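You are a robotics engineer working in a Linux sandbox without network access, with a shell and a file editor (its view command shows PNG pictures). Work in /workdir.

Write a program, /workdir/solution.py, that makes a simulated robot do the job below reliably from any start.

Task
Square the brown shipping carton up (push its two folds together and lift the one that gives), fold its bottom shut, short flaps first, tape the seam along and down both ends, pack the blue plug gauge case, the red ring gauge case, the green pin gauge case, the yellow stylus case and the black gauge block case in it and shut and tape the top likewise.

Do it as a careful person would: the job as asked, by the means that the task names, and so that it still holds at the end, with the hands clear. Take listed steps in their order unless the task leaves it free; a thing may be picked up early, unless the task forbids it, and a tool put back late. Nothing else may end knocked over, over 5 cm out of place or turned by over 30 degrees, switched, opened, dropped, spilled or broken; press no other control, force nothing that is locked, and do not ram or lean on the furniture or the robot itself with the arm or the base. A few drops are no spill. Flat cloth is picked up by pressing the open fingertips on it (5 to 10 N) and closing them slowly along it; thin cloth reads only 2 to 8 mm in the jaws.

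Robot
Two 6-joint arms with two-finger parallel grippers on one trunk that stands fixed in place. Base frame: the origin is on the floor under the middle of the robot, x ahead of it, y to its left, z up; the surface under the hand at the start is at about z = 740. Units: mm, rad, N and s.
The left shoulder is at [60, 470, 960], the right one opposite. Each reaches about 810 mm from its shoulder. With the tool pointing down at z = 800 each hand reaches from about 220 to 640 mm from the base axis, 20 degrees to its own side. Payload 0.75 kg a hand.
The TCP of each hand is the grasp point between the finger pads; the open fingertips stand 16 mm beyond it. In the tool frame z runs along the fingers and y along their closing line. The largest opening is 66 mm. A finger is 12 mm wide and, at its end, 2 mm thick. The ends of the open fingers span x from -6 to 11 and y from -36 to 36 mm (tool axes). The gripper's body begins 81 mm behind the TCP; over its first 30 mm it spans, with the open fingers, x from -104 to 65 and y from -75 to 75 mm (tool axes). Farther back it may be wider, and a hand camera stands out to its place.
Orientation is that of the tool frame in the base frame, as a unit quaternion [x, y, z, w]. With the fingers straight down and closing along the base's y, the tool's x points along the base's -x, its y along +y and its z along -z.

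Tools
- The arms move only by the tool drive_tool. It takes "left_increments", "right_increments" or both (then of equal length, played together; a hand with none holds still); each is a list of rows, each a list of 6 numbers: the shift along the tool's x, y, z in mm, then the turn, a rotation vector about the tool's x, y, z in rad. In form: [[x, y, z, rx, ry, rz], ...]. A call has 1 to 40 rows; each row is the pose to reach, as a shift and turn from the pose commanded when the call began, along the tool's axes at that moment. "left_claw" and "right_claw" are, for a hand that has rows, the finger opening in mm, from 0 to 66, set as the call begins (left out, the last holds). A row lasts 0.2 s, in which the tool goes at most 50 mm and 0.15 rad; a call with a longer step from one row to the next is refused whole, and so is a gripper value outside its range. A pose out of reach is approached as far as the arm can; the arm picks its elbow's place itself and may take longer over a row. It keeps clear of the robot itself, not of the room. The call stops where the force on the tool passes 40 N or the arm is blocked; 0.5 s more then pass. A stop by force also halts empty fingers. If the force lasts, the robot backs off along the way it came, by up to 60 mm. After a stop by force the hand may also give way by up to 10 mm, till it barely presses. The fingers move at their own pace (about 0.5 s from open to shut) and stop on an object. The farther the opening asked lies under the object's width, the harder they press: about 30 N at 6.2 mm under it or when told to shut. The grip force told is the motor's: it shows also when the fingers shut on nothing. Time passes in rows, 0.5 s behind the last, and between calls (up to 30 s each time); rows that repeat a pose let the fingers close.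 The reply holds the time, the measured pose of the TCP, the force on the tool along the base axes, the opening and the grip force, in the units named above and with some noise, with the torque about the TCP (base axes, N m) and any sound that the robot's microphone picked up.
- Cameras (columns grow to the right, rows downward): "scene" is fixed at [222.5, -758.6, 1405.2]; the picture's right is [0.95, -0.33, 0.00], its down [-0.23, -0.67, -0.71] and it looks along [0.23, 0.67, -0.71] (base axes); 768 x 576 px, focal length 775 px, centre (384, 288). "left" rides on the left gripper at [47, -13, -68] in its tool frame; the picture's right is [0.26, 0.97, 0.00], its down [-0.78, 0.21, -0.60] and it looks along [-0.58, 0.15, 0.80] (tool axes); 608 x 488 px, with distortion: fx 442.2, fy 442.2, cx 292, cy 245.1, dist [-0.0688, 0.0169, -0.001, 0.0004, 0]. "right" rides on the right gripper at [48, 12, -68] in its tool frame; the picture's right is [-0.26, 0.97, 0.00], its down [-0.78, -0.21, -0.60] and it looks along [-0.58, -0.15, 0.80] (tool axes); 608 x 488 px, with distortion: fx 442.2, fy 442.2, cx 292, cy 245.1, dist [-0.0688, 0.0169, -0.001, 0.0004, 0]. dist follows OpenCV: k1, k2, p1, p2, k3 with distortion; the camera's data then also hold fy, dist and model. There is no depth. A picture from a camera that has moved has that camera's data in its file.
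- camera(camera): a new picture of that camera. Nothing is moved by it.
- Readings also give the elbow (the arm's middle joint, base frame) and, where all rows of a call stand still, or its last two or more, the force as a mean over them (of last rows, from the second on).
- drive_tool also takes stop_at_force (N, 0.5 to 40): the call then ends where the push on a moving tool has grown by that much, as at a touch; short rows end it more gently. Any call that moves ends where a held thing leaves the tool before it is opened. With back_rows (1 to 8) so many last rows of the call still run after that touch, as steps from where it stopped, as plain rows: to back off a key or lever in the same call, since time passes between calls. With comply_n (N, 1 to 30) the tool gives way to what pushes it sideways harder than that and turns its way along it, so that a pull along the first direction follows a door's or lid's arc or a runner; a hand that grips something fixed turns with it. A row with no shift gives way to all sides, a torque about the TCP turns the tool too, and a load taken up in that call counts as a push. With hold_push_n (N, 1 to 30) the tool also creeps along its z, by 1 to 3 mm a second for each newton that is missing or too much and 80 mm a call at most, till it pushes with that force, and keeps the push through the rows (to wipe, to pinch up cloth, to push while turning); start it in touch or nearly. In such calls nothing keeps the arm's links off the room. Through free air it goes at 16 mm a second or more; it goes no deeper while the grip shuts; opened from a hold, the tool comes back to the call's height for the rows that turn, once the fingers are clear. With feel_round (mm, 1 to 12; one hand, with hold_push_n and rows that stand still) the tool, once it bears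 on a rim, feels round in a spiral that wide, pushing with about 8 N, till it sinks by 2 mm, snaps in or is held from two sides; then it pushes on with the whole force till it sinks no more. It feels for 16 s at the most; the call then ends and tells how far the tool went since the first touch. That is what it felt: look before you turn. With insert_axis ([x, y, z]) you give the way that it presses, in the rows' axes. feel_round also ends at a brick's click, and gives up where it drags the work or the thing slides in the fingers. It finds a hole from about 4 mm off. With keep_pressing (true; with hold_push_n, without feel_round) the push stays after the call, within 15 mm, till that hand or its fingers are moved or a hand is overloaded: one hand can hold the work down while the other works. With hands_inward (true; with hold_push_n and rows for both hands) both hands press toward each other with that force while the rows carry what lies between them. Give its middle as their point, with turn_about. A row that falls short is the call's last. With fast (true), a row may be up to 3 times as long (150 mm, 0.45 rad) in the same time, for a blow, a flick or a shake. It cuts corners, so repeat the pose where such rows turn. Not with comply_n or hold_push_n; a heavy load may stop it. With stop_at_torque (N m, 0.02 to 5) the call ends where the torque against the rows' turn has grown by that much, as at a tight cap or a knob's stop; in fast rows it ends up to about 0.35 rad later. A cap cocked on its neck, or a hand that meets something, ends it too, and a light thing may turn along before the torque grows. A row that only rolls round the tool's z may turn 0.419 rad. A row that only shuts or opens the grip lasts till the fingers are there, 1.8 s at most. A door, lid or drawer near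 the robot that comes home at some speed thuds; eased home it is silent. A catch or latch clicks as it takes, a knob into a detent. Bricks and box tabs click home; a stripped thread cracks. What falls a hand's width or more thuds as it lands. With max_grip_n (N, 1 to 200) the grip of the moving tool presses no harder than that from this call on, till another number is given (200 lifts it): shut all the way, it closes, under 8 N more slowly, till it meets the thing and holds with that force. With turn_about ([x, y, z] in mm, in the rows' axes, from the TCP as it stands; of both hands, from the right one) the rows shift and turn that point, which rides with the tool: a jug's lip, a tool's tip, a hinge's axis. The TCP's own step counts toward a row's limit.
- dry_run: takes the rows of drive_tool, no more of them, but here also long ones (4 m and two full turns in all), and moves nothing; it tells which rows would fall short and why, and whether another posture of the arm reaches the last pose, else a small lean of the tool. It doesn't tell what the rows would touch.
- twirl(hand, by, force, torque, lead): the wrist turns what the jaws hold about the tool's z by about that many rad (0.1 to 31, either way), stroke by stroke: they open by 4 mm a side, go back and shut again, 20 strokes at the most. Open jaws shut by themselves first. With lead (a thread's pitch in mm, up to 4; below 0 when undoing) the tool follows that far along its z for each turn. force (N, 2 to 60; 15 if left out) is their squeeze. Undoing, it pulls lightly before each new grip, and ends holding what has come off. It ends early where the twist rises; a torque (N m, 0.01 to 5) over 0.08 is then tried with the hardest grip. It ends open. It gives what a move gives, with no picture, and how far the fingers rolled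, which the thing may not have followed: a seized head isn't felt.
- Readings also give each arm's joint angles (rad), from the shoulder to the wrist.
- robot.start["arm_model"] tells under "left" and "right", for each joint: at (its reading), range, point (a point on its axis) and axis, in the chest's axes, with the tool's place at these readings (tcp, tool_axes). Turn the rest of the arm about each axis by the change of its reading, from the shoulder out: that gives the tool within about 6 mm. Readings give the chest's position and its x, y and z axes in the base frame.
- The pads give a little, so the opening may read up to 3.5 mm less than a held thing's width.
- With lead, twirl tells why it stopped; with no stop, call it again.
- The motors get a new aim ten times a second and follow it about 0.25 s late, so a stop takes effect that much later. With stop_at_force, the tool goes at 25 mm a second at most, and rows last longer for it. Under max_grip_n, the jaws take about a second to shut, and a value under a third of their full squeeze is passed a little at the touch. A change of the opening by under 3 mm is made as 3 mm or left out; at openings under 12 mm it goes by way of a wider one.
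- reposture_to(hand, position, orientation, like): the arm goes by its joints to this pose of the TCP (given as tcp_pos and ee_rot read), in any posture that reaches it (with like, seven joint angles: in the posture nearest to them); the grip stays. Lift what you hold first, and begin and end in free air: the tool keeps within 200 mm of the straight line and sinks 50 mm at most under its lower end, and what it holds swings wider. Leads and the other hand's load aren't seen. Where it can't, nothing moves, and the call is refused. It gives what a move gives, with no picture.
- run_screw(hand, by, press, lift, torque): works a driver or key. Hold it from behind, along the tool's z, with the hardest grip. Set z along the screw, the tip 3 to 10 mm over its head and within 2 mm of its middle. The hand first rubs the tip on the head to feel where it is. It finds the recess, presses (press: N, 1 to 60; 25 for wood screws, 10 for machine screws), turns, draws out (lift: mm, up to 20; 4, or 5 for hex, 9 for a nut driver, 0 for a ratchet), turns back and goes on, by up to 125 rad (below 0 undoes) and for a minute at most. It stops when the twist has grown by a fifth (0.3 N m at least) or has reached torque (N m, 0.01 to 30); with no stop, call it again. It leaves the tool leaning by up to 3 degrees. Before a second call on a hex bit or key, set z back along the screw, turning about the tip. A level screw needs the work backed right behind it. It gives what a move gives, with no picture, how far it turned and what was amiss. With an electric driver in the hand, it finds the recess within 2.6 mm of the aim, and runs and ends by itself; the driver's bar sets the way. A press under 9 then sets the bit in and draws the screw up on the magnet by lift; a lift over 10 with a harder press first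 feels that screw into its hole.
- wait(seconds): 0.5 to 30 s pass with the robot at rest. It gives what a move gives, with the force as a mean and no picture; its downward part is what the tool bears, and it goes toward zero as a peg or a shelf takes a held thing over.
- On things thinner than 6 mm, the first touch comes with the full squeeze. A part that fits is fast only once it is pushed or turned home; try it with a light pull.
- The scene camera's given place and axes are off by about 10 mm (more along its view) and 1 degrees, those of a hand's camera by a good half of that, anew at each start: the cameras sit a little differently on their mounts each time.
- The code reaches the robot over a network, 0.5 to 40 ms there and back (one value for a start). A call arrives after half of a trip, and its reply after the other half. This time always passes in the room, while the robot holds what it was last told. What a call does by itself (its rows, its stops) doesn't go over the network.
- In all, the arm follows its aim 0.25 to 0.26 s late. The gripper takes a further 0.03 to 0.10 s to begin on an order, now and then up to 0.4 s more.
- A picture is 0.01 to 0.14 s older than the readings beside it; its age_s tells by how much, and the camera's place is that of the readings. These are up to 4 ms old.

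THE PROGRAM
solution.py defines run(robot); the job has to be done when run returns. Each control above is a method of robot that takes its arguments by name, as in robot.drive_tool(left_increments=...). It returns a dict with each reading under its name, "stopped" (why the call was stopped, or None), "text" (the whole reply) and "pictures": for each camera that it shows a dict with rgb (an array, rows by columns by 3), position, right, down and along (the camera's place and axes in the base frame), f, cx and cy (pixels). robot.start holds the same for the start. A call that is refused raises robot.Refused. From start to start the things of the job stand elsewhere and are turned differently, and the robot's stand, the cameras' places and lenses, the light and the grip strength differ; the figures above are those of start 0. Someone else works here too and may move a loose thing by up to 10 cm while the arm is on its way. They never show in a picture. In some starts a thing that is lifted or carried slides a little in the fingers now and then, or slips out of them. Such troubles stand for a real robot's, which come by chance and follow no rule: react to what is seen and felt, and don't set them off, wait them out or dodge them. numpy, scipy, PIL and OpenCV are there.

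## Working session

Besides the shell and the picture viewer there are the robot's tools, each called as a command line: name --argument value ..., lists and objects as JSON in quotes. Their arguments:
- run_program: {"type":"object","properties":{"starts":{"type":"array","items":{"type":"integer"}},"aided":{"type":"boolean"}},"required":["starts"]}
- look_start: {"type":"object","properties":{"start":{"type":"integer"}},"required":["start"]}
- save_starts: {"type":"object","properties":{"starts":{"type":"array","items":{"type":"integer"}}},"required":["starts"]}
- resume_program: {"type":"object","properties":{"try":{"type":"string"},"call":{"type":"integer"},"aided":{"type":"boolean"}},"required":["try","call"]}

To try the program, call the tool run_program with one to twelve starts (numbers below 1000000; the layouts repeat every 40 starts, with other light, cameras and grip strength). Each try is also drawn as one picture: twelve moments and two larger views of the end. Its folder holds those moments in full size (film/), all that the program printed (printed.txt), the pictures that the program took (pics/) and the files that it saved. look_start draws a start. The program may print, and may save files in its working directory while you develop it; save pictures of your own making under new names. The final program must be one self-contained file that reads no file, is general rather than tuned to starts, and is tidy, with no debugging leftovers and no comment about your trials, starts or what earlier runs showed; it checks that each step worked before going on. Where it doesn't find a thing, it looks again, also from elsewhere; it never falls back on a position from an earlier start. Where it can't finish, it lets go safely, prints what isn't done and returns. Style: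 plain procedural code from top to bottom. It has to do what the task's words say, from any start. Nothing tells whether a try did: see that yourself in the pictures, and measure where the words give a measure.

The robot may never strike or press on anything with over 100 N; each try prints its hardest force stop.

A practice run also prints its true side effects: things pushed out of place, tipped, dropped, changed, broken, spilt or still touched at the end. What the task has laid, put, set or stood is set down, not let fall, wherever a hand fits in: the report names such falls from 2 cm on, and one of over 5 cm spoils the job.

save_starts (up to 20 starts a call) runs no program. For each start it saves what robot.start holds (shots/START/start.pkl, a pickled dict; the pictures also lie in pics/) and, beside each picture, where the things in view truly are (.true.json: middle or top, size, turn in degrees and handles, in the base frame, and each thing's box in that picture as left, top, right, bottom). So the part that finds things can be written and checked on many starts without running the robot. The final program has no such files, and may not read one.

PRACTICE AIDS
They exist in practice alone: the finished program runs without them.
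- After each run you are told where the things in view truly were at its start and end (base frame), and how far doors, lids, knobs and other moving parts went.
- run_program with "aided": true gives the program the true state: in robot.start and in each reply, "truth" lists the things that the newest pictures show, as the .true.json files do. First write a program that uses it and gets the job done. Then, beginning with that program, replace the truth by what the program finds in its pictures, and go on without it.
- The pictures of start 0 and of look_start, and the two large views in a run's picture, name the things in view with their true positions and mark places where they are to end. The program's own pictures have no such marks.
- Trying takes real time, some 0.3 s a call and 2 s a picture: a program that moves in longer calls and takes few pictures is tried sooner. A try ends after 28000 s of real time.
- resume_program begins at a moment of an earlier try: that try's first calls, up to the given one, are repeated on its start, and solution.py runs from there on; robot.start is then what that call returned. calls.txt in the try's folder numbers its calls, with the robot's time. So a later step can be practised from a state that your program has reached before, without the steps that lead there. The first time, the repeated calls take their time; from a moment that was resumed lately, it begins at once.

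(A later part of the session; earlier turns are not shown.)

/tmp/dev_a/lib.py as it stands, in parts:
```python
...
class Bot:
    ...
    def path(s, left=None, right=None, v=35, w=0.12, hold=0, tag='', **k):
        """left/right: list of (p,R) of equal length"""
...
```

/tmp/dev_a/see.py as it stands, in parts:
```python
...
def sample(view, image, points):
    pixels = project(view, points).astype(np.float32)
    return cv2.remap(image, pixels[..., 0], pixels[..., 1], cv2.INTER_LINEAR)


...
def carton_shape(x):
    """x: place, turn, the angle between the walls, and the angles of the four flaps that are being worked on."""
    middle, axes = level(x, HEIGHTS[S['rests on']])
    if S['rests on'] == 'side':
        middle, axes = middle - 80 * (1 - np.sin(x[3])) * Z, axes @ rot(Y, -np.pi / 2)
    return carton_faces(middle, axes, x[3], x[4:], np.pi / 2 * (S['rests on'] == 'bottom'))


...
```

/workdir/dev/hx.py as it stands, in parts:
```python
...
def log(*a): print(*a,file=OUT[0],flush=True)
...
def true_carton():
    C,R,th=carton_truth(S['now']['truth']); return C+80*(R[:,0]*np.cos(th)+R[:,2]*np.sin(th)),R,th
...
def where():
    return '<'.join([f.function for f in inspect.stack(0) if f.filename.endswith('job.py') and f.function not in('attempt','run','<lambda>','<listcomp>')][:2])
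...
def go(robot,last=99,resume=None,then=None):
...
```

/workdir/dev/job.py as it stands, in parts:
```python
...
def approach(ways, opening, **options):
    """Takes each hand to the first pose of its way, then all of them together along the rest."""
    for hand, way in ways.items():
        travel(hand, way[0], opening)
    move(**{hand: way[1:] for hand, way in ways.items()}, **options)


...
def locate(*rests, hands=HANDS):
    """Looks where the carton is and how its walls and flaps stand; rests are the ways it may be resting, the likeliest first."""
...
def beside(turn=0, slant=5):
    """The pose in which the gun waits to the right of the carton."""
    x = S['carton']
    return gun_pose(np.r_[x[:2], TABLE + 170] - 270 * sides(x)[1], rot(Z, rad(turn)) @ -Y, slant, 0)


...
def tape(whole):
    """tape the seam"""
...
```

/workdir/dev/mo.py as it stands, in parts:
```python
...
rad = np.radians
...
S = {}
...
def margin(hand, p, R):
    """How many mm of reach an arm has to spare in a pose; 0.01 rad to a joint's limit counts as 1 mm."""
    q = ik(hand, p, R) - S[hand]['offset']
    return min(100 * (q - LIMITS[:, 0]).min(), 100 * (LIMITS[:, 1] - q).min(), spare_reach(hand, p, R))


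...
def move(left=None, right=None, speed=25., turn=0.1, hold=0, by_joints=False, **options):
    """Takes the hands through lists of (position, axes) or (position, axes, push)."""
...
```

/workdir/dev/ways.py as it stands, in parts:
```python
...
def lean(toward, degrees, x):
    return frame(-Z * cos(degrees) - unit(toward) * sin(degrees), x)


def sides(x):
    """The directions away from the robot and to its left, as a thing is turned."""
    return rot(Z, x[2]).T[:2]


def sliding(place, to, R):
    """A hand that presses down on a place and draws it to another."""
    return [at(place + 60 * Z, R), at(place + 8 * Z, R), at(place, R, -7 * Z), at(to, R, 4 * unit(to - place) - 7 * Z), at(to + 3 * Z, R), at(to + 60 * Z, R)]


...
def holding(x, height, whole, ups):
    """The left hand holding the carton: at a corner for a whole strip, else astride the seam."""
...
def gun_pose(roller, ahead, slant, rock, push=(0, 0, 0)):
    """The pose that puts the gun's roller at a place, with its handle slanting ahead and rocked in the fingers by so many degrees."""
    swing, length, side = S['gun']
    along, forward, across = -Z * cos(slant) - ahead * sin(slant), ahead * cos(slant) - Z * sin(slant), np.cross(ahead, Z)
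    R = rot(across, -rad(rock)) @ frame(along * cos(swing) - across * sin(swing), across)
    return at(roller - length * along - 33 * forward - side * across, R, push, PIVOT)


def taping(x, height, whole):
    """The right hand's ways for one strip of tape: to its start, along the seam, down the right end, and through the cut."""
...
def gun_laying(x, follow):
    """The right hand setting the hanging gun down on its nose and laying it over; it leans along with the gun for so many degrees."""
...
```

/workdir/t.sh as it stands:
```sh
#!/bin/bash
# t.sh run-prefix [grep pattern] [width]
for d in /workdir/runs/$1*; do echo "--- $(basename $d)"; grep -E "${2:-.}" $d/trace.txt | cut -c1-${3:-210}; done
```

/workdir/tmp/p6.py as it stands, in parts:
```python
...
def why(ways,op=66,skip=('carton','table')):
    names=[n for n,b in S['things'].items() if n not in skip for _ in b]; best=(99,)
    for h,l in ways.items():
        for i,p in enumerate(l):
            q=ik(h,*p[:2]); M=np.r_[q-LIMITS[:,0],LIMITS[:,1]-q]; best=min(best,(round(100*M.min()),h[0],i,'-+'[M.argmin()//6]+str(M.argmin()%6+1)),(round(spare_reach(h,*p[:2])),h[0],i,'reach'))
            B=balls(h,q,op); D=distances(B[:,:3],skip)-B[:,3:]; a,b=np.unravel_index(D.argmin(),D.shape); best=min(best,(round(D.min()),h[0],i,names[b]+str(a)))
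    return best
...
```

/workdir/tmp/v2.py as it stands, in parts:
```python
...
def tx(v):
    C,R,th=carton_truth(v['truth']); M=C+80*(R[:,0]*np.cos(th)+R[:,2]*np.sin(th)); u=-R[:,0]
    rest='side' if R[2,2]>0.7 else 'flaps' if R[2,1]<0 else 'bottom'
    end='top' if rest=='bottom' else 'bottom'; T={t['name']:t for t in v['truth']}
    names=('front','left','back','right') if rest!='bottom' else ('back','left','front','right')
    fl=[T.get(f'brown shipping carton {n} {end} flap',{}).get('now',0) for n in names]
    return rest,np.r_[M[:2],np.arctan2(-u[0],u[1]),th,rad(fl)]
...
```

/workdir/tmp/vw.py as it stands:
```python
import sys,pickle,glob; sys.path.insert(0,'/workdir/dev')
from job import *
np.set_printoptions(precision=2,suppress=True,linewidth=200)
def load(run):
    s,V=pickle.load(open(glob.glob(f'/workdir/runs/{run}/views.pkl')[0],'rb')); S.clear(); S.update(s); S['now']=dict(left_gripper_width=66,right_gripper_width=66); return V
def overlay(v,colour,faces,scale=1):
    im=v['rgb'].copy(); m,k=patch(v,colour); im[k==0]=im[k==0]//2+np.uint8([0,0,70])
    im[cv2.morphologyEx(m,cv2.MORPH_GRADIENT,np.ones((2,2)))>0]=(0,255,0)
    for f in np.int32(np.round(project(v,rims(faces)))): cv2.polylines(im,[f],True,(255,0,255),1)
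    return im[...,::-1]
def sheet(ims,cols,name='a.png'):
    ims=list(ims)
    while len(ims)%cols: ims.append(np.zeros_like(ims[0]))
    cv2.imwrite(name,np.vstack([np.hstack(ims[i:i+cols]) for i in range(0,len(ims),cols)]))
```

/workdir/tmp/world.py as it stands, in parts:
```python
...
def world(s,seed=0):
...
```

```bash
cd /workdir/tmp; cat > v4.py <<'E'
from vw import *
from v2 import tx
def groups(run):
    V=load(run); V=[v for v in V if v['where']=='look<locate']; out=[]
    for v in V:
        if out and v['n']-out[-1][-1]['n']<=2: out[-1].append(v)
        else: out.append([v])
    return out
rng=np.random.default_rng(0); ims=[]
for run in sys.argv[1:]:
    for g in groups(run):
        S['rests on'],t=tx(g[-1])
        if S['rests on']=='side' : t[4:]=np.pi/2 if g[0]['n']>150 else 0
        shut=t[4:]>1.4
        out=f"{run} {g[0]['n']} {S['rests on']} th{np.degrees(t[3]):.0f}"
        for spread in (np.r_[40,40,.25,.05,[.08]*4],np.r_[40,40,.25,.01 if shut[1] else .05,np.where(shut,.003,.06)]):
          for k in range(3):
            x0=t+np.r_[rng.normal(size=2)*4,rng.normal()*.04,rng.normal(size=5)*spread[3:]*.5]*(k>0)
            x,q=max((fit(g,'brown',carton_shape,x0,spread,r) for r in (6,25)),key=lambda f:f[1]); d=x-t
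            out+=f" |{d[0]:.0f},{d[1]:.0f},{np.degrees(d[2]):.1f} q{q:.2f}"
        print(out,flush=True)
        if g[0]['n'] in(129,143): ims+=[overlay(v,'brown',carton_shape(x)) for v in g]
sheet(ims,3)
E
python3 v4.py 064_start38 065_start38
```

```text
064_start38 95 flaps th84 |0,0,-0.1 q0.91 |0,1,-0.1 q0.90 |0,0,-0.1 q0.91 |0,0,-0.1 q0.92 |0,0,-0.1 q0.91 |0,0,-0.1 q0.90
064_start38 106 flaps th88 |1,4,-0.3 q0.80 |1,4,-0.3 q0.81 |1,4,-0.3 q0.80 |1,4,-0.3 q0.80 |1,4,-0.3 q0.80 |1,4,-0.3 q0.80
064_start38 129 flaps th88 |2,-2,0.6 q0.90 |2,-2,0.7 q0.90 |2,-2,0.6 q0.91 |2,-2,0.6 q0.90 |2,-2,0.7 q0.90 |2,-2,0.7 q0.90
064_start38 143 flaps th88 |4,-1,2.7 q0.74 |0,1,0.2 q0.73 |-0,0,0.3 q0.74 |4,-0,2.8 q0.74 |4,-0,2.8 q0.75 |4,-0,2.8 q0.76
064_start38 166 flaps th88 |3,3,-0.6 q0.85 |3,3,-0.6 q0.85 |3,3,-0.6 q0.85 |3,2,-0.5 q0.81 |3,2,-0.5 q0.81 |3,2,-0.5 q0.81
064_start38 178 side th88 |-0,-1,-0.2 q0.93 |-0,-1,-0.2 q0.93 |-0,-1,-0.3 q0.93 |-0,-0,-0.2 q0.93 |-0,-0,-0.2 q0.93 |-0,-0,-0.2 q0.92
064_start38 190 bottom th88 |-2,-0,-0.4 q0.81 |-2,-0,-0.3 q0.82 |-2,-0,-0.3 q0.81 |-2,-0,-0.3 q0.82 |-2,-0,-0.4 q0.81 |-2,-0,-0.3 q0.82
064_start38 200 bottom th88 |3,-1,2.3 q0.85 |3,-1,2.3 q0.83 |3,-1,2.3 q0.84 |3,-1,2.3 q0.85 |3,-1,2.3 q0.84 |3,-1,2.3 q0.83
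065_start38 143 flaps th88 |4,-0,2.5 q0.74 |4,-0,2.5 q0.74 |0,0,-0.0 q0.74 |4,-0,2.6 q0.76 |4,-0,2.5 q0.73 |4,-0,2.6 q0.76
065_start38 167 flaps th88 |3,-2,1.9 q0.78 |3,-2,1.9 q0.78 |3,-2,1.9 q0.78 |2,-2,1.9 q0.76 |3,-2,1.9 q0.76 |3,-2,1.9 q0.76
```

View /workdir/tmp/a.png

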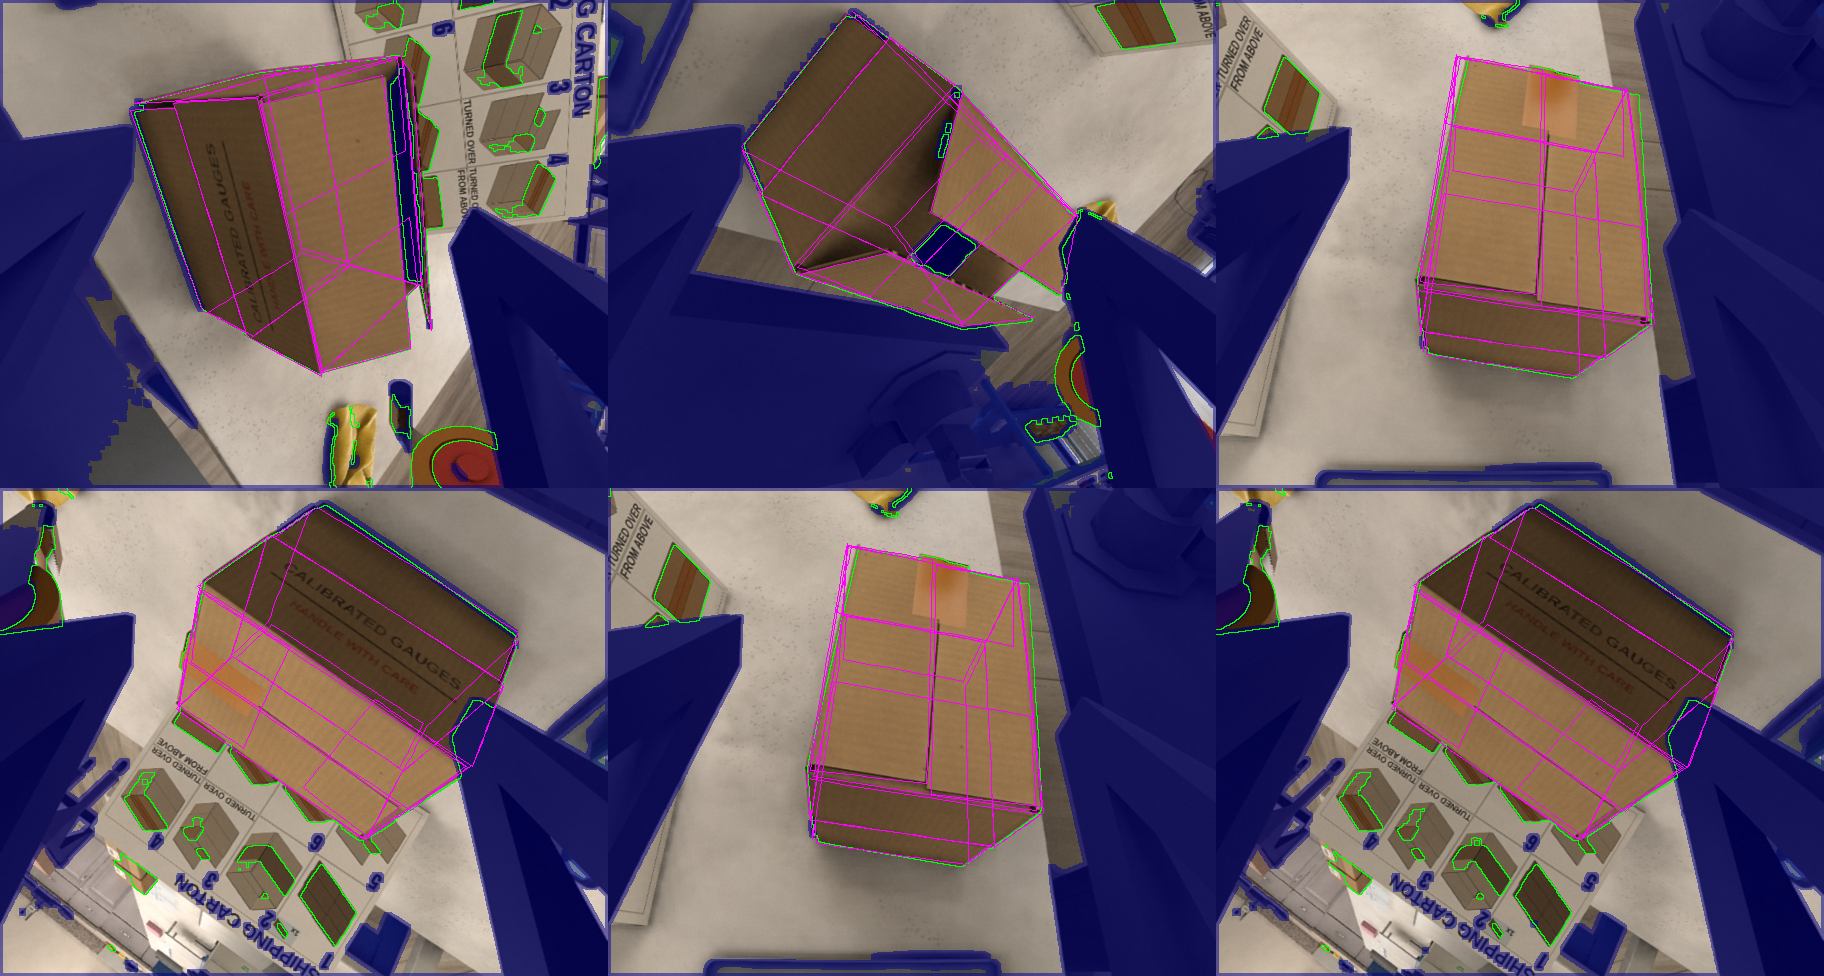

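```bash
cd /workdir; cat > solution.py <<'E'
import sys; sys.path.insert(0,'/workdir/dev')
from hx import *
def strip(dw,dyaw,pause):
    log('STRIP',dw,dyaw,pause)
    M,C,_=true_carton(); u=-C[:,0]; x=S['carton']
    x0=np.r_[M[:2],np.arctan2(-u[0],u[1]),x[3:]]; height=HEIGHTS['flaps']; whole=True
    x=x0+np.r_[dw,0,rad(dyaw),np.zeros(5)]
    start, seam, end, cut, away = taping(x, height, whole)
    move(right=away['right'][-1:] + start['right'], speed=25, turn=0.07)
    move(right=seam['right'][:8], speed=6, turn=0.05)
    s=-sides(x)[1]; top=np.r_[x[:2],height+52.3]
    for a in (-50,-10,30,70,103) if pause else (103,):
        move(right=[gun_pose(top+a*s+12*Z,s,np.interp(a,[-93,0,103],[30,40,58]),-6.5,2*s-6*Z)],speed=6,turn=.05)
    move(right=seam['right'][-1:]+end['right'], speed=6, turn=0.05)
    move(**cut, speed=15, turn=0.05)
    move(right=away['right'], speed=20, turn=0.07)
def exp():
    M,C,_=true_carton(); u=-C[:,0]; x=S['carton']; x=np.r_[M[:2],np.arctan2(-u[0],u[1]),x[3:]]
    approach(holding(x, HEIGHTS['flaps'], True, [30, 12, 0]), 0, speed=8, hold=2)
    for a in ((-5,0,0),(-5,5,1),(9,0,1),(-20,0,1)): strip(*a)
    move(right=[beside()], speed=15, turn=0.05)
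    move(**holding(x, HEIGHTS['flaps'], True, [50]), speed=10)
    locate(hands=['left'])
def run(robot): go(robot,0,('064_start38',141),exp)
E
cat > tmp/p7.py <<'E'
from p6 import *
for s in map(int,sys.argv[1:]):
    x=world(s); g=S['gun place']-45*Y; print(s,g[:2].round(),[[ (round(margin('right',*p[:2]))) for p in gun_laying(g-b*X,f)['right']] for b,f in((0,30),(60,30),(0,12))], [why(gun_laying(g-b*X,18),22) for b in (0,60)])
E
cd tmp; python3 p7.py 38 1 4 5 8 11 24 30
```

```text
38 [ 504. -512.] [[52, 69, 40, 9, 65, 64, 56, 38, 16], [93, 81, 36, 16, 62, 63, 55, 35, 7], [52, 69, 47, 36, 65, 64, 56, 38, 16]] [(1, 'r', 8, 'gun4'), (7, 'r', 8, '-5')]
1 [ 606. -459.] [[-32, -17, 52, -11, 74, 72, 63, 48, 30], [21, 37, 41, -15, 66, 65, 57, 40, 19], [-32, -17, 61, 40, 74, 72, 63, 48, 30]] [(-32, 'r', 0, 'reach'), (15, 'r', 8, 'gun4')]
4 [ 569. -576.] [[-9, 7, 46, -13, 70, 69, 60, 44, 25], [42, 59, 38, -11, 63, 63, 55, 37, 15], [-9, 7, 55, 37, 70, 69, 60, 44, 25]] [(-9, 'r', 0, 'reach'), (15, 'r', 8, '-5')]
5 [ 478. -507.] [[78, 84, 33, -15, 60, 61, 53, 34, 8], [88, 77, 30, -10, 60, 62, 54, 33, -1], [78, 84, 41, 30, 60, 61, 53, 34, 8]] [(1, 'r', 8, 'gun4'), (-12, 'r', 8, 'stand9')]
8 [ 440. -434.] [[90, 79, 32, -2, 60, 62, 54, 33, 2], [85, 74, 32, 4, 63, 64, 45, 27, -5], [90, 79, 39, 31, 60, 62, 54, 33, 2]] [(1, 'r', 8, 'gun4'), (-12, 'r', 8, 'stand9')]
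11 [ 424. -544.] [[89, 78, 30, -16, 59, 61, 53, 32, 0], [85, 73, 31, -3, 62, 62, 44, 26, -6], [89, 78, 38, 30, 59, 61, 53, 32, 0]] [(-9, 'r', 8, 'stand9'), (-20, 'r', 8, 'stand2')]
24 [ 457. -470.] [[92, 81, 31, -17, 60, 61, 53, 33, 4], [86, 74, 30, -14, 61, 63, 49, 32, -5], [92, 81, 39, 29, 60, 61, 53, 33, 4]] [(1, 'r', 8, 'gun4'), (-12, 'r', 8, 'stand9')]
30 [ 415. -466.] [[87, 76, 30, -7, 60, 62, 55, 33, -2], [84, 73, 32, 0, 64, 57, 38, 19, -8], [87, 76, 38, 32, 60, 62, 55, 33, -2]] [(-12, 'r', 8, 'stand9'), (-26, 'r', 8, 'stand2')]
```

resume_program --try "064_start38" --call 141 --aided true

```text
start 38: the program ran to its end; ended at 555 s after 45 calls; force stops 0; side effects: rp gun is still touched; picture: runs/066_start38/film.png
truly, at the start (base frame, mm): brown shipping carton middle [410.0, -100.0, 742.0], turned -90.0 degrees; blue plug gauge case middle [492.0, 206.0, 758.0], turned -90.0 degrees; brown shipping carton inside top [365.0, -100.0, 823.0], turned -90.0 degrees; red ring gauge case middle [512.0, 120.0, 759.0], turned -90.0 degrees; green pin gauge case middle [350.0, 120.0, 760.0], turned -90.0 degrees; yellow stylus case middle [365.0, 206.0, 757.0], turned -90.0 degrees; black gauge block case middle [430.0, 120.0, 758.0], turned -90.0 degrees; grey outgoing tray middle [430.0, 160.0, 748.0], turned -90.0 degrees; brown shipping carton left bottom flap middle [323.0, -65.0, 748.0], turned to 0.0 degrees (shut 90.0, open 0.0); brown shipping carton front bottom flap middle [319.0, -100.0, 742.0], turned to 0.0 degrees (shut 90.0, open 0.0); brown shipping carton left wall middle [410.0, -65.0, 748.0], turned to 2.0 degrees (shut 90.0, open 0.0); brown shipping carton back bottom flap middle [319.0, -260.0, 751.0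], turned to 0.0 degrees (shut 90.0, open 0.0); brown shipping carton back wall middle [410.0, -260.0, 751.0], turned to 178.0 degrees (shut 90.0, open 0.0); brown shipping carton right bottom flap middle [323.0, -295.0, 745.0], turned to -0.0 degrees (shut 90.0, open 0.0); brown shipping carton left top flap middle [497.0, -65.0, 748.0], turned to 0.0 degrees (shut 90.0, open 0.0); brown shipping carton front top flap middle [501.0, -100.0, 742.0], turned to 0.0 degrees (shut 90.0, open 0.0)
truly, at the end (base frame, mm): brown shipping carton middle [310.0, -142.0, 871.0], turned -94.0 degrees; blue plug gauge case middle [492.0, 206.0, 758.0], turned -90.0 degrees; brown shipping carton inside top [391.0, -148.0, 916.0], turned -94.0 degrees; red ring gauge case middle [512.0, 120.0, 759.0], turned -90.0 degrees; green pin gauge case middle [350.0, 120.0, 760.0], turned -90.0 degrees; yellow stylus case middle [365.0, 206.0, 757.0], turned -90.0 degrees; black gauge block case middle [430.0, 120.0, 758.0], turned -90.0 degrees; red tape gun middle [356.0, -398.0, 1009.0], turned -178.0 degrees; brown shipping carton left bottom flap middle [395.0, -74.0, 918.0], turned to 90.4 degrees (shut 90.0, open 0.0); brown shipping carton left wall middle [399.0, -33.0, 871.0], turned to 88.2 degrees (shut 90.0, open 0.0); brown shipping carton back bottom flap middle [432.0, -155.0, 922.0], turned to 89.8 degrees (shut 90.0, open 0.0); brown shipping carton front bottom flap middle [350.0, -145.0, 922.0], turned to 90.3 degrees (shut 90.0, open 0.0); brown shipping carton right bottom flap middle [387.0, -226.0, 916.0], turned to 93.5 degrees (shut 90.0, open 0.0); brown shipping carton back wall middle [472.0, -158.0, 871.0], turned to 91.8 degrees (shut 90.0, open 0.0);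 brown shipping carton left top flap middle [399.0, -33.0, 784.0], turned to -0.0 degrees (shut 90.0, open 0.0); brown shipping carton right wall middle [383.0, -267.0, 871.0], turned to 88.2 degrees (shut 90.0, open 0.0)
truly, parts that move: brown shipping carton left bottom flap turns from 90 (shut) to 0 (open) degrees: 0 at the start, 0 to 91.2 on the way, 90.4 at the end; brown shipping carton front bottom flap turns from 90 (shut) to 0 (open) degrees: 0 at the start, 0 to 90.4 on the way, 90.3 at the end; brown shipping carton left wall turns from 90 (shut) to 0 (open) degrees: 2 at the start, 2 to 88.2 on the way, 88.2 at the end; brown shipping carton back bottom flap turns from 90 (shut) to 0 (open) degrees: 0 at the start, 0 to 90.4 on the way, 89.8 at the end; brown shipping carton back wall turns from 90 (shut) to 0 (open) degrees: 178 at the start, 91.8 to 178 on the way, 91.8 at the end; brown shipping carton right bottom flap turns from 90 (shut) to 0 (open) degrees: -0 at the start, -0 to 93.6 on the way, 93.5 at the end; brown shipping carton left top flap turns from 90 (shut) to 0 (open) degrees: 0 at the start, 0 to 0 on the way, -0 at the end; brown shipping carton front top flap turns from 90 (shut) to 0 (open) degrees: 0 at the start, 0 to 1.1 on the way, 1.1 at the end
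```

```bash
cd /workdir; ./t.sh 066 . 260| sed 's/|.*roller\[[^]]*\]/|/; s/ r\[[^]]*\]//'
```

```text
--- 066_start38
=== end call 141 t=390 real 6
#143 approach l[334 -78 929] e[-1 -1 6] F[-1 1 23] w0   | sw24 rock5 rel[300 -1 -13]
STRIP -5 0 0
#144  e[0 0 -1] F[-5 -9 -10] w22   | sw24 rock5 rel[-156 -6 -40]
#145  e[2 0 3] F[3 5 8] w23  rip, rip, rip, rip | sw23 rock-6 rel[-92 1 11]
#146  e[7 50 3] F[2 2 6] w23  rip, rip, rip, rip, rip | sw23 rock-7 rel[49 1 10]
#147  e[1 1 0] F[2 1 5] w23  rip, rip | sw23 rock-6 rel[102 1 10]
#148  e[3 -2 0] F[-2 -12 3] w24  rip, rip | sw22 rock8 rel[133 3 -54]
#149  e[3 -4 -1] F[0 -10 -3] w24  snap | sw22 rock9 rel[139 1 -57]
#150  e[1 -2 0] F[-3 2 -9] w23   | sw22 rock7 rel[214 -1 56]
STRIP -5 5 1
#151  e[0 0 -1] F[-5 -8 -10] w23   | sw22 rock7 rel[-151 -9 -47]
#152  e[-7 7 -7] F[4 11 3] w27  rip, rip | sw20 rock-11 rel[-123 -4 6]
#153  e[0 0 2] F[2 4 8] w25  rip | sw20 rock-9 rel[-63 7 12]
#154  e[1 3 2] F[4 4 7] w25  rip | sw21 rock-8 rel[-24 10 11]
#155  e[-2 2 1] F[3 3 5] w24  rip, rip | sw21 rock-8 rel[15 11 12]
#156  e[-1 1 1] F[-1 1 6] w24  rip, rip, rip | sw21 rock-8 rel[59 12 11]
#157  e[0 0 0] F[0 1 5] w24  rip | sw21 rock-7 rel[93 20 10]
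#158  e[0 0 -1] F[-1 -8 1] w26  snap | sw20 rock11 rel[134 19 -69]
#159  e[5 -3 2] F[0 -10 -2] w26   | sw21 rock12 rel[146 21 -64]
#160  e[-2 0 -1] F[-3 2 -9] w23   | sw21 rock7 rel[210 21 49]
STRIP 9 0 1
#161  e[0 0 -1] F[-6 -9 -10] w23   | sw22 rock6 rel[-156 18 -56]
#162  e[-8 6 -16] F[6 12 1] w25   | sw22 rock-11 rel[-127 15 -14]
#163  e[1 -4 -4] F[4 4 6] w28   | sw22 rock-15 rel[-94 24 12]
#164  e[1 -2 -4] F[5 4 6] w27   | sw21 rock-14 rel[-51 26 11]
#165  e[0 -5 -6] F[5 3 4] w27   | sw21 rock-14 rel[-7 25 12]
#166  e[0 -5 -5] F[1 2 4] w26   | sw21 rock-12 rel[39 26 12]
#167  e[-1 -5 -6] F[0 2 2] w25   | sw21 rock-11 rel[76 26 12]
#168  e[-1 11 16] F[-1 -1 4] w23   | sw20 rock-6 rel[69 32 10]
#169  e[5 25 27] F[0 -2 2] w25   | sw19 rock-10 rel[27 42 11]
#170  e[0 -1 -3] F[-4 2 -10] w24   | sw18 rock9 rel[211 39 32]
STRIP -20 0 1
#171  e[-1 0 -2] F[-4 -9 -10] w24   | sw19 rock8 rel[-148 6 -69]
#172  e[-6 3 -13] F[4 10 1] w25   | sw23 rock-12 rel[-133 -15 -19]
#173  e[-5 3 -11] F[4 8 1] w27  rip, rip | sw22 rock-19 rel[-122 -10 7]
#174  e[1 -6 -8] F[4 3 4] w27  rip | sw22 rock-18 rel[-69 -4 12]
#175  e[-1 -7 -9] F[5 2 3] w26  rip | sw22 rock-17 rel[-23 -5 11]
#176  e[-2 -7 -7] F[0 1 1] w25  rip, rip | sw22 rock-14 rel[26 -7 11]
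#177  e[-3 -6 -8] F[0 1 2] w25  rip, rip | sw21 rock-14 rel[61 -5 12]
#178  e[0 11 16] F[-1 -1 3] w23  rip, rip | sw19 rock-6 rel[58 8 10]
#179  e[2 20 18] F[0 -2 -1] w25  rip, rip | sw20 rock-15 rel[9 6 11]
#180  e[1 -1 -1] F[-3 2 -10] w24  rip, snap | sw21 rock12 rel[222 0 16]
#181  e[2 0 -1] F[3 0 -1] w23   | sw26 rock5 rel[301 -16 -55]
#182  l[334 -77 973] e[-1 0 -1] F[1 1 -2] w0   | sw26 rock5 rel[304 -16 -55]
   . 186 locate flaps [394 -152] [-2 88 87 90 90 90] q0.74 | BBF=90 FBF=90 LBF=90 LW=88 RBF=94 M[391 -150 871] y-4 t0,90
```

```bash
cd /workdir/tmp; cat > v5.py <<'E'
from vw import *
from v2 import tx
def strip(v,x,height):
    w,u=sides(x); top=np.r_[x[:2],height+52.3]
    a,b=np.meshgrid(np.arange(-220,220,.5),np.arange(-45,45,.5)); 
    P=top-u*np.clip(a,-118.5,118.5)[...,None]-Z*np.maximum(np.abs(a)-118.5,0)[...,None]+w*b[...,None]
    im=sample(v,v['rgb'],P)[...,::-1].copy()
    for t in (-168.5,-118.5,0,118.5,168.5): cv2.line(im,(int((t+220)*2),0),(int((t+220)*2),14),(255,0,0),1)
    cv2.line(im,(0,90),(20,90),(255,0,0),1);cv2.line(im,(860,90),(880,90),(255,0,0),1)
    return im
if __name__=='__main__':
  ims=[]
  for a in sys.argv[1:]:
    run,ns=a.split(':'); V=load(run)
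    for v in V:
        if str(v['n']) in ns.split(','):
            r,t=tx(v); ims.append(strip(v,t,HEIGHTS[r]))
  sheet(ims,2)
E
python3 v5.py 064_start38:143,145,166,167 065_start38:167,169; python3 - <<'E'
import cv2
a=cv2.imread('/workdir/tmp/a.png'); import sys; sys.path.insert(0,'/workdir/tmp')
from vw import *
V=load('064_start38'); v=[v for v in V if v['n']==166][0]; b=cv2.resize(cv2.rotate(v['rgb'][200:488,80:460,::-1],cv2.ROTATE_180),None,fx=2.2,fy=2.2,interpolation=cv2.INTER_CUBIC)
c=np.zeros((b.shape[0],a.shape[1],3),np.uint8); c[:,:b.shape[1]]=b; cv2.imwrite('/workdir/tmp/a.png',np.vstack([a,c]))
E
```

```text
(no output)
```

View /workdir/tmp/a.png

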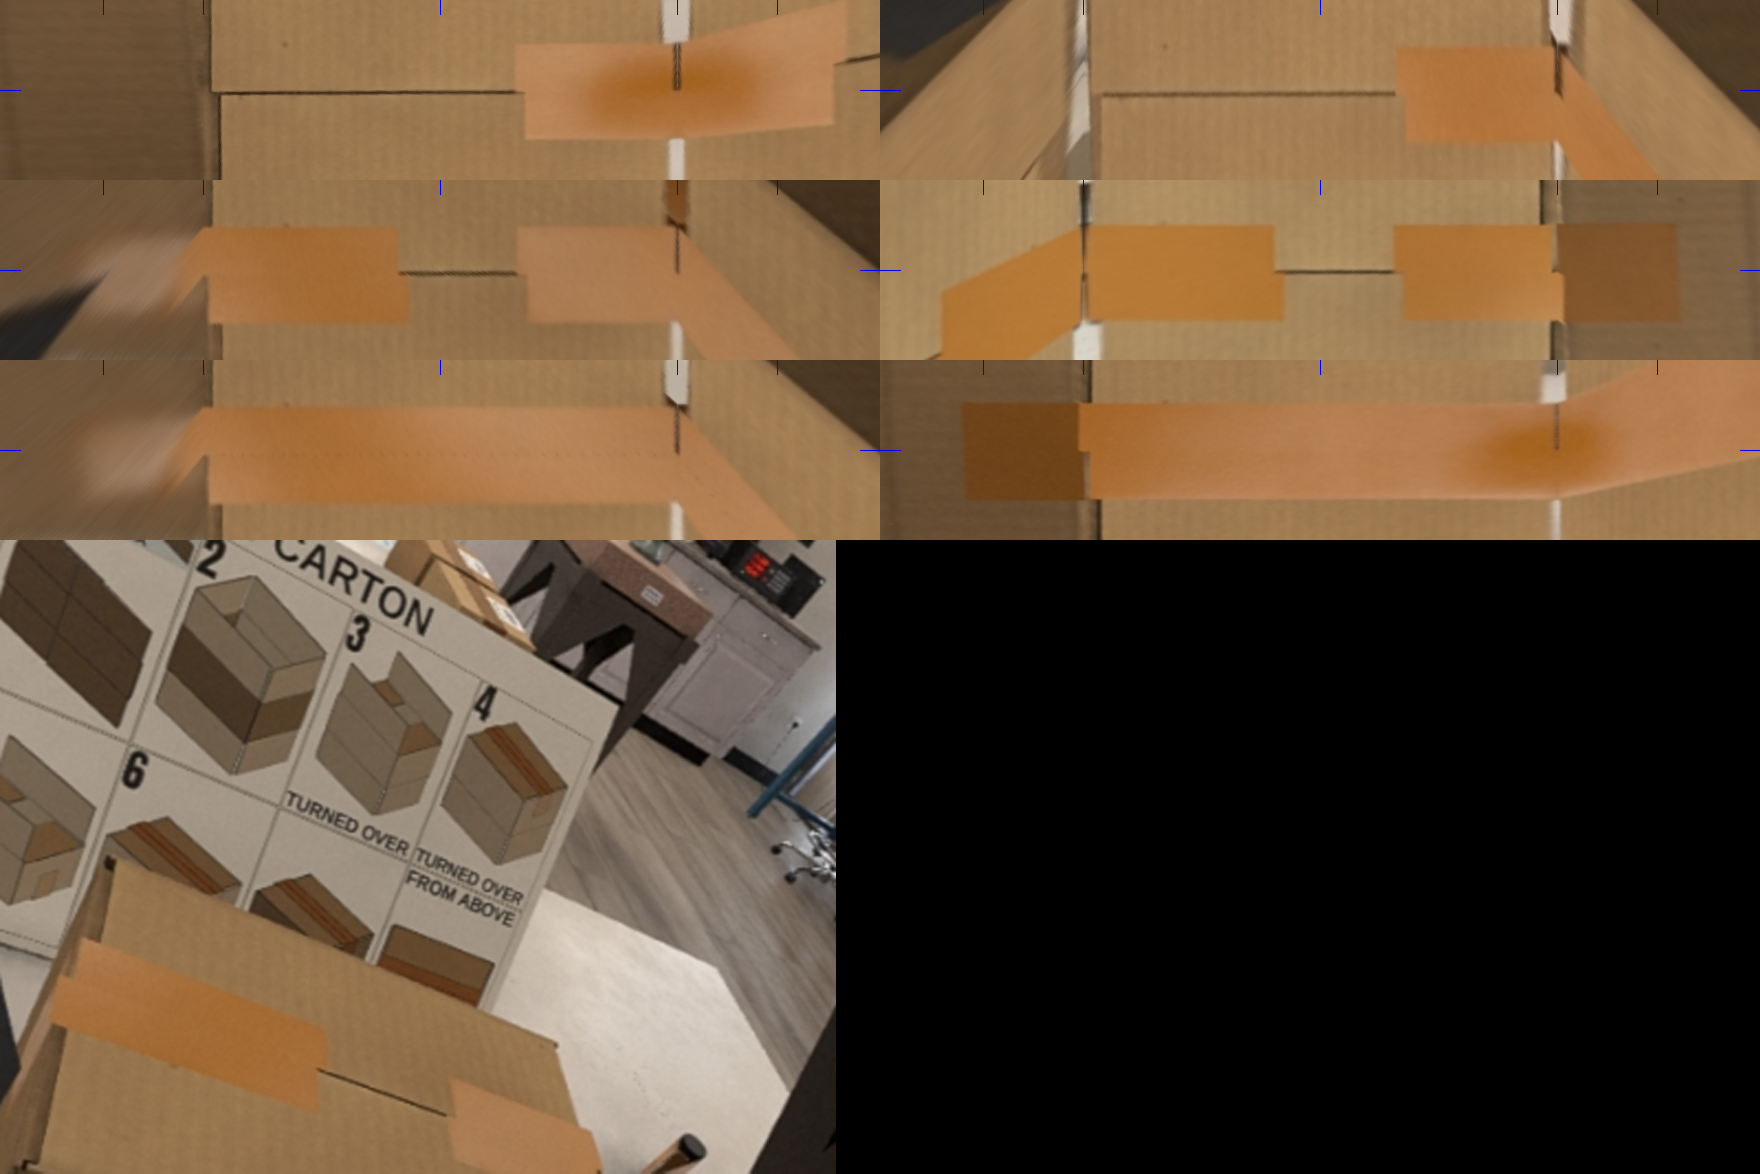

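```bash
cd /workdir
cd tmp; cat > p8.py <<'E'
from p6 import *
for s in map(int,sys.argv[1:]):
    x=world(s); print(s,x[:2].round(),np.degrees(x[2]).round(),'edge',S['edge'],'tray',S['tray'])
    for spot in [(-100, 165), (-50, 170), (0, 175),(-100,100),(-110,40)]:
        place=np.r_[x[:2],TABLE+9]+spot@sides(x); inward=(SHOULDER['left']-place)*[1,1,0]
        print(spot,place.round(),max((why({'left':sliding(place,place+[-60,-50,0],lean(inward,t,rot(Z,rad(a))@inward))},0),t,a) for t in (0,14,22,30,38) for a in (-90,90,0,180)))
E
python3 p8.py 13 18
cat > v6.py <<'E'
from vw import *
from v2 import tx
def bare(v,x,height):
    w,u=sides(x); along,across=np.meshgrid(np.r_[np.arange(-8.5,9)*19.3],np.arange(-44,45,2.))
    P=np.r_[x[:2],height+52.3]+u*np.clip(along,-118.5,118.5)[...,None]-Z*np.maximum(np.abs(along)-116,0)[...,None]+w*across[...,None]
    rgb=sample(v,cv2.GaussianBlur(v['rgb'].astype(np.float32),(0,0),1),P)+4
    red=np.log(rgb[...,0]/rgb[...,1]); mid=np.abs(across[:,0])<16; side=np.abs(across[:,0])>31
    return np.median(red[mid],axis=0)-np.median(red[side],axis=0)
def seam(v,x,height):
    w,u=sides(x); along,across=np.meshgrid(np.arange(-110,110,1.),np.arange(-20,20.1,.5))
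    grey=sample(v,v['rgb'][...,0].astype(np.float32),np.r_[x[:2],height+52.3]+u*along[...,None]+w*across[...,None])
    dark=np.clip(1-grey/np.median(grey,axis=0),0,.3)
    best=max((dark[np.int32(np.round(40+2*(o+t*along[0]))),np.arange(220)].mean(),o,t) for o in np.arange(-10,10.1,.5) for t in np.arange(-.08,.081,.005))
    return best
for a in sys.argv[1:]:
    run,ns=a.split(':'); V=load(run)
    for v in V:
        if str(v['n']) in ns.split(','):
            r,t=tx(v); print(v['n'],v['hand'],v['eye'].round(),np.int32(bare(v,t,HEIGHTS[r])*100),np.round(seam(v,t,HEIGHTS[r]),3))
E
python3 v6.py 064_start38:143,145,166,167 065_start38:167,169
```

```text
13 [ 449. -275.] -30.0 edge 288.39641254184886 tray [485.    67.    -0.03]
(-100, 165) [444. -82. 749.] ((8, 'l', 3, '+2'), 30, 90)
(-50, 170) [ 490. -103.  749.] ((-5, 'l', 3, '+2'), 38, 90)
(0, 175) [ 536. -124.  749.] ((-30, 'l', 3, 'reach'), 38, 180)
(-100, 100) [ 412. -139.  749.] ((-2, 'l', 3, '+2'), 38, 90)
(-110, 40) [ 373. -186.  749.] ((-25, 'l', 3, '+2'), 38, 180)
18 [ 460. -292.] -12.0 edge 276.30108984142953 tray [478.   54.   -0.1]
(-100, 165) [ 396. -110.  749.] ((11, 'l', 2, 'green7'), 38, 90)
(-50, 170) [ 446. -116.  749.] ((2, 'l', 3, '+2'), 38, 90)
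(0, 175) [ 496. -121.  749.] ((-25, 'l', 3, '+2'), 38, 180)
(-100, 100) [ 383. -174.  749.] ((-25, 'l', 3, '+2'), 38, 180)
(-110, 40) [ 360. -230.  749.] ((-51, 'l', 3, 'reach'), 38, 180)
143 left [ 463.   70. 1202.] [ 8 18 20 20 18  8  6  0  0  0  0  0  0  0  0  0  0  0] [0.2 1.5 0. ]
145 left [  88.  -99. 1144.] [-3 -8 13 15 16 15 13  0  0  0  0  0  0  0  0  0  0  0] [0.2 2.  0. ]
166 left [ 142.   22. 1145.] [-4 -3  9  9  6  5  5  0  0  0 15 16 16 14 13  8 -1 -1] [ 0.1  1.5 -0. ]
167 right [ 240. -419. 1148.] [16 16 17 17 18 19 19  0  0  0 19 19 19 20 20 19 12  0] [ 0.1  0.5 -0. ]
167 left [ 140.   23. 1145.] [-4 -3  9  8  7  6  6  7  9 11 14 16 16 14 11  8  0  3] [0. 2. 0.]
169 left [ 485.  138. 1141.] [ 6 13 22 23 19 12 10 10  8  9 10 11 13 16 19 21 20 20] [ 0.  -8.  -0.1]
```

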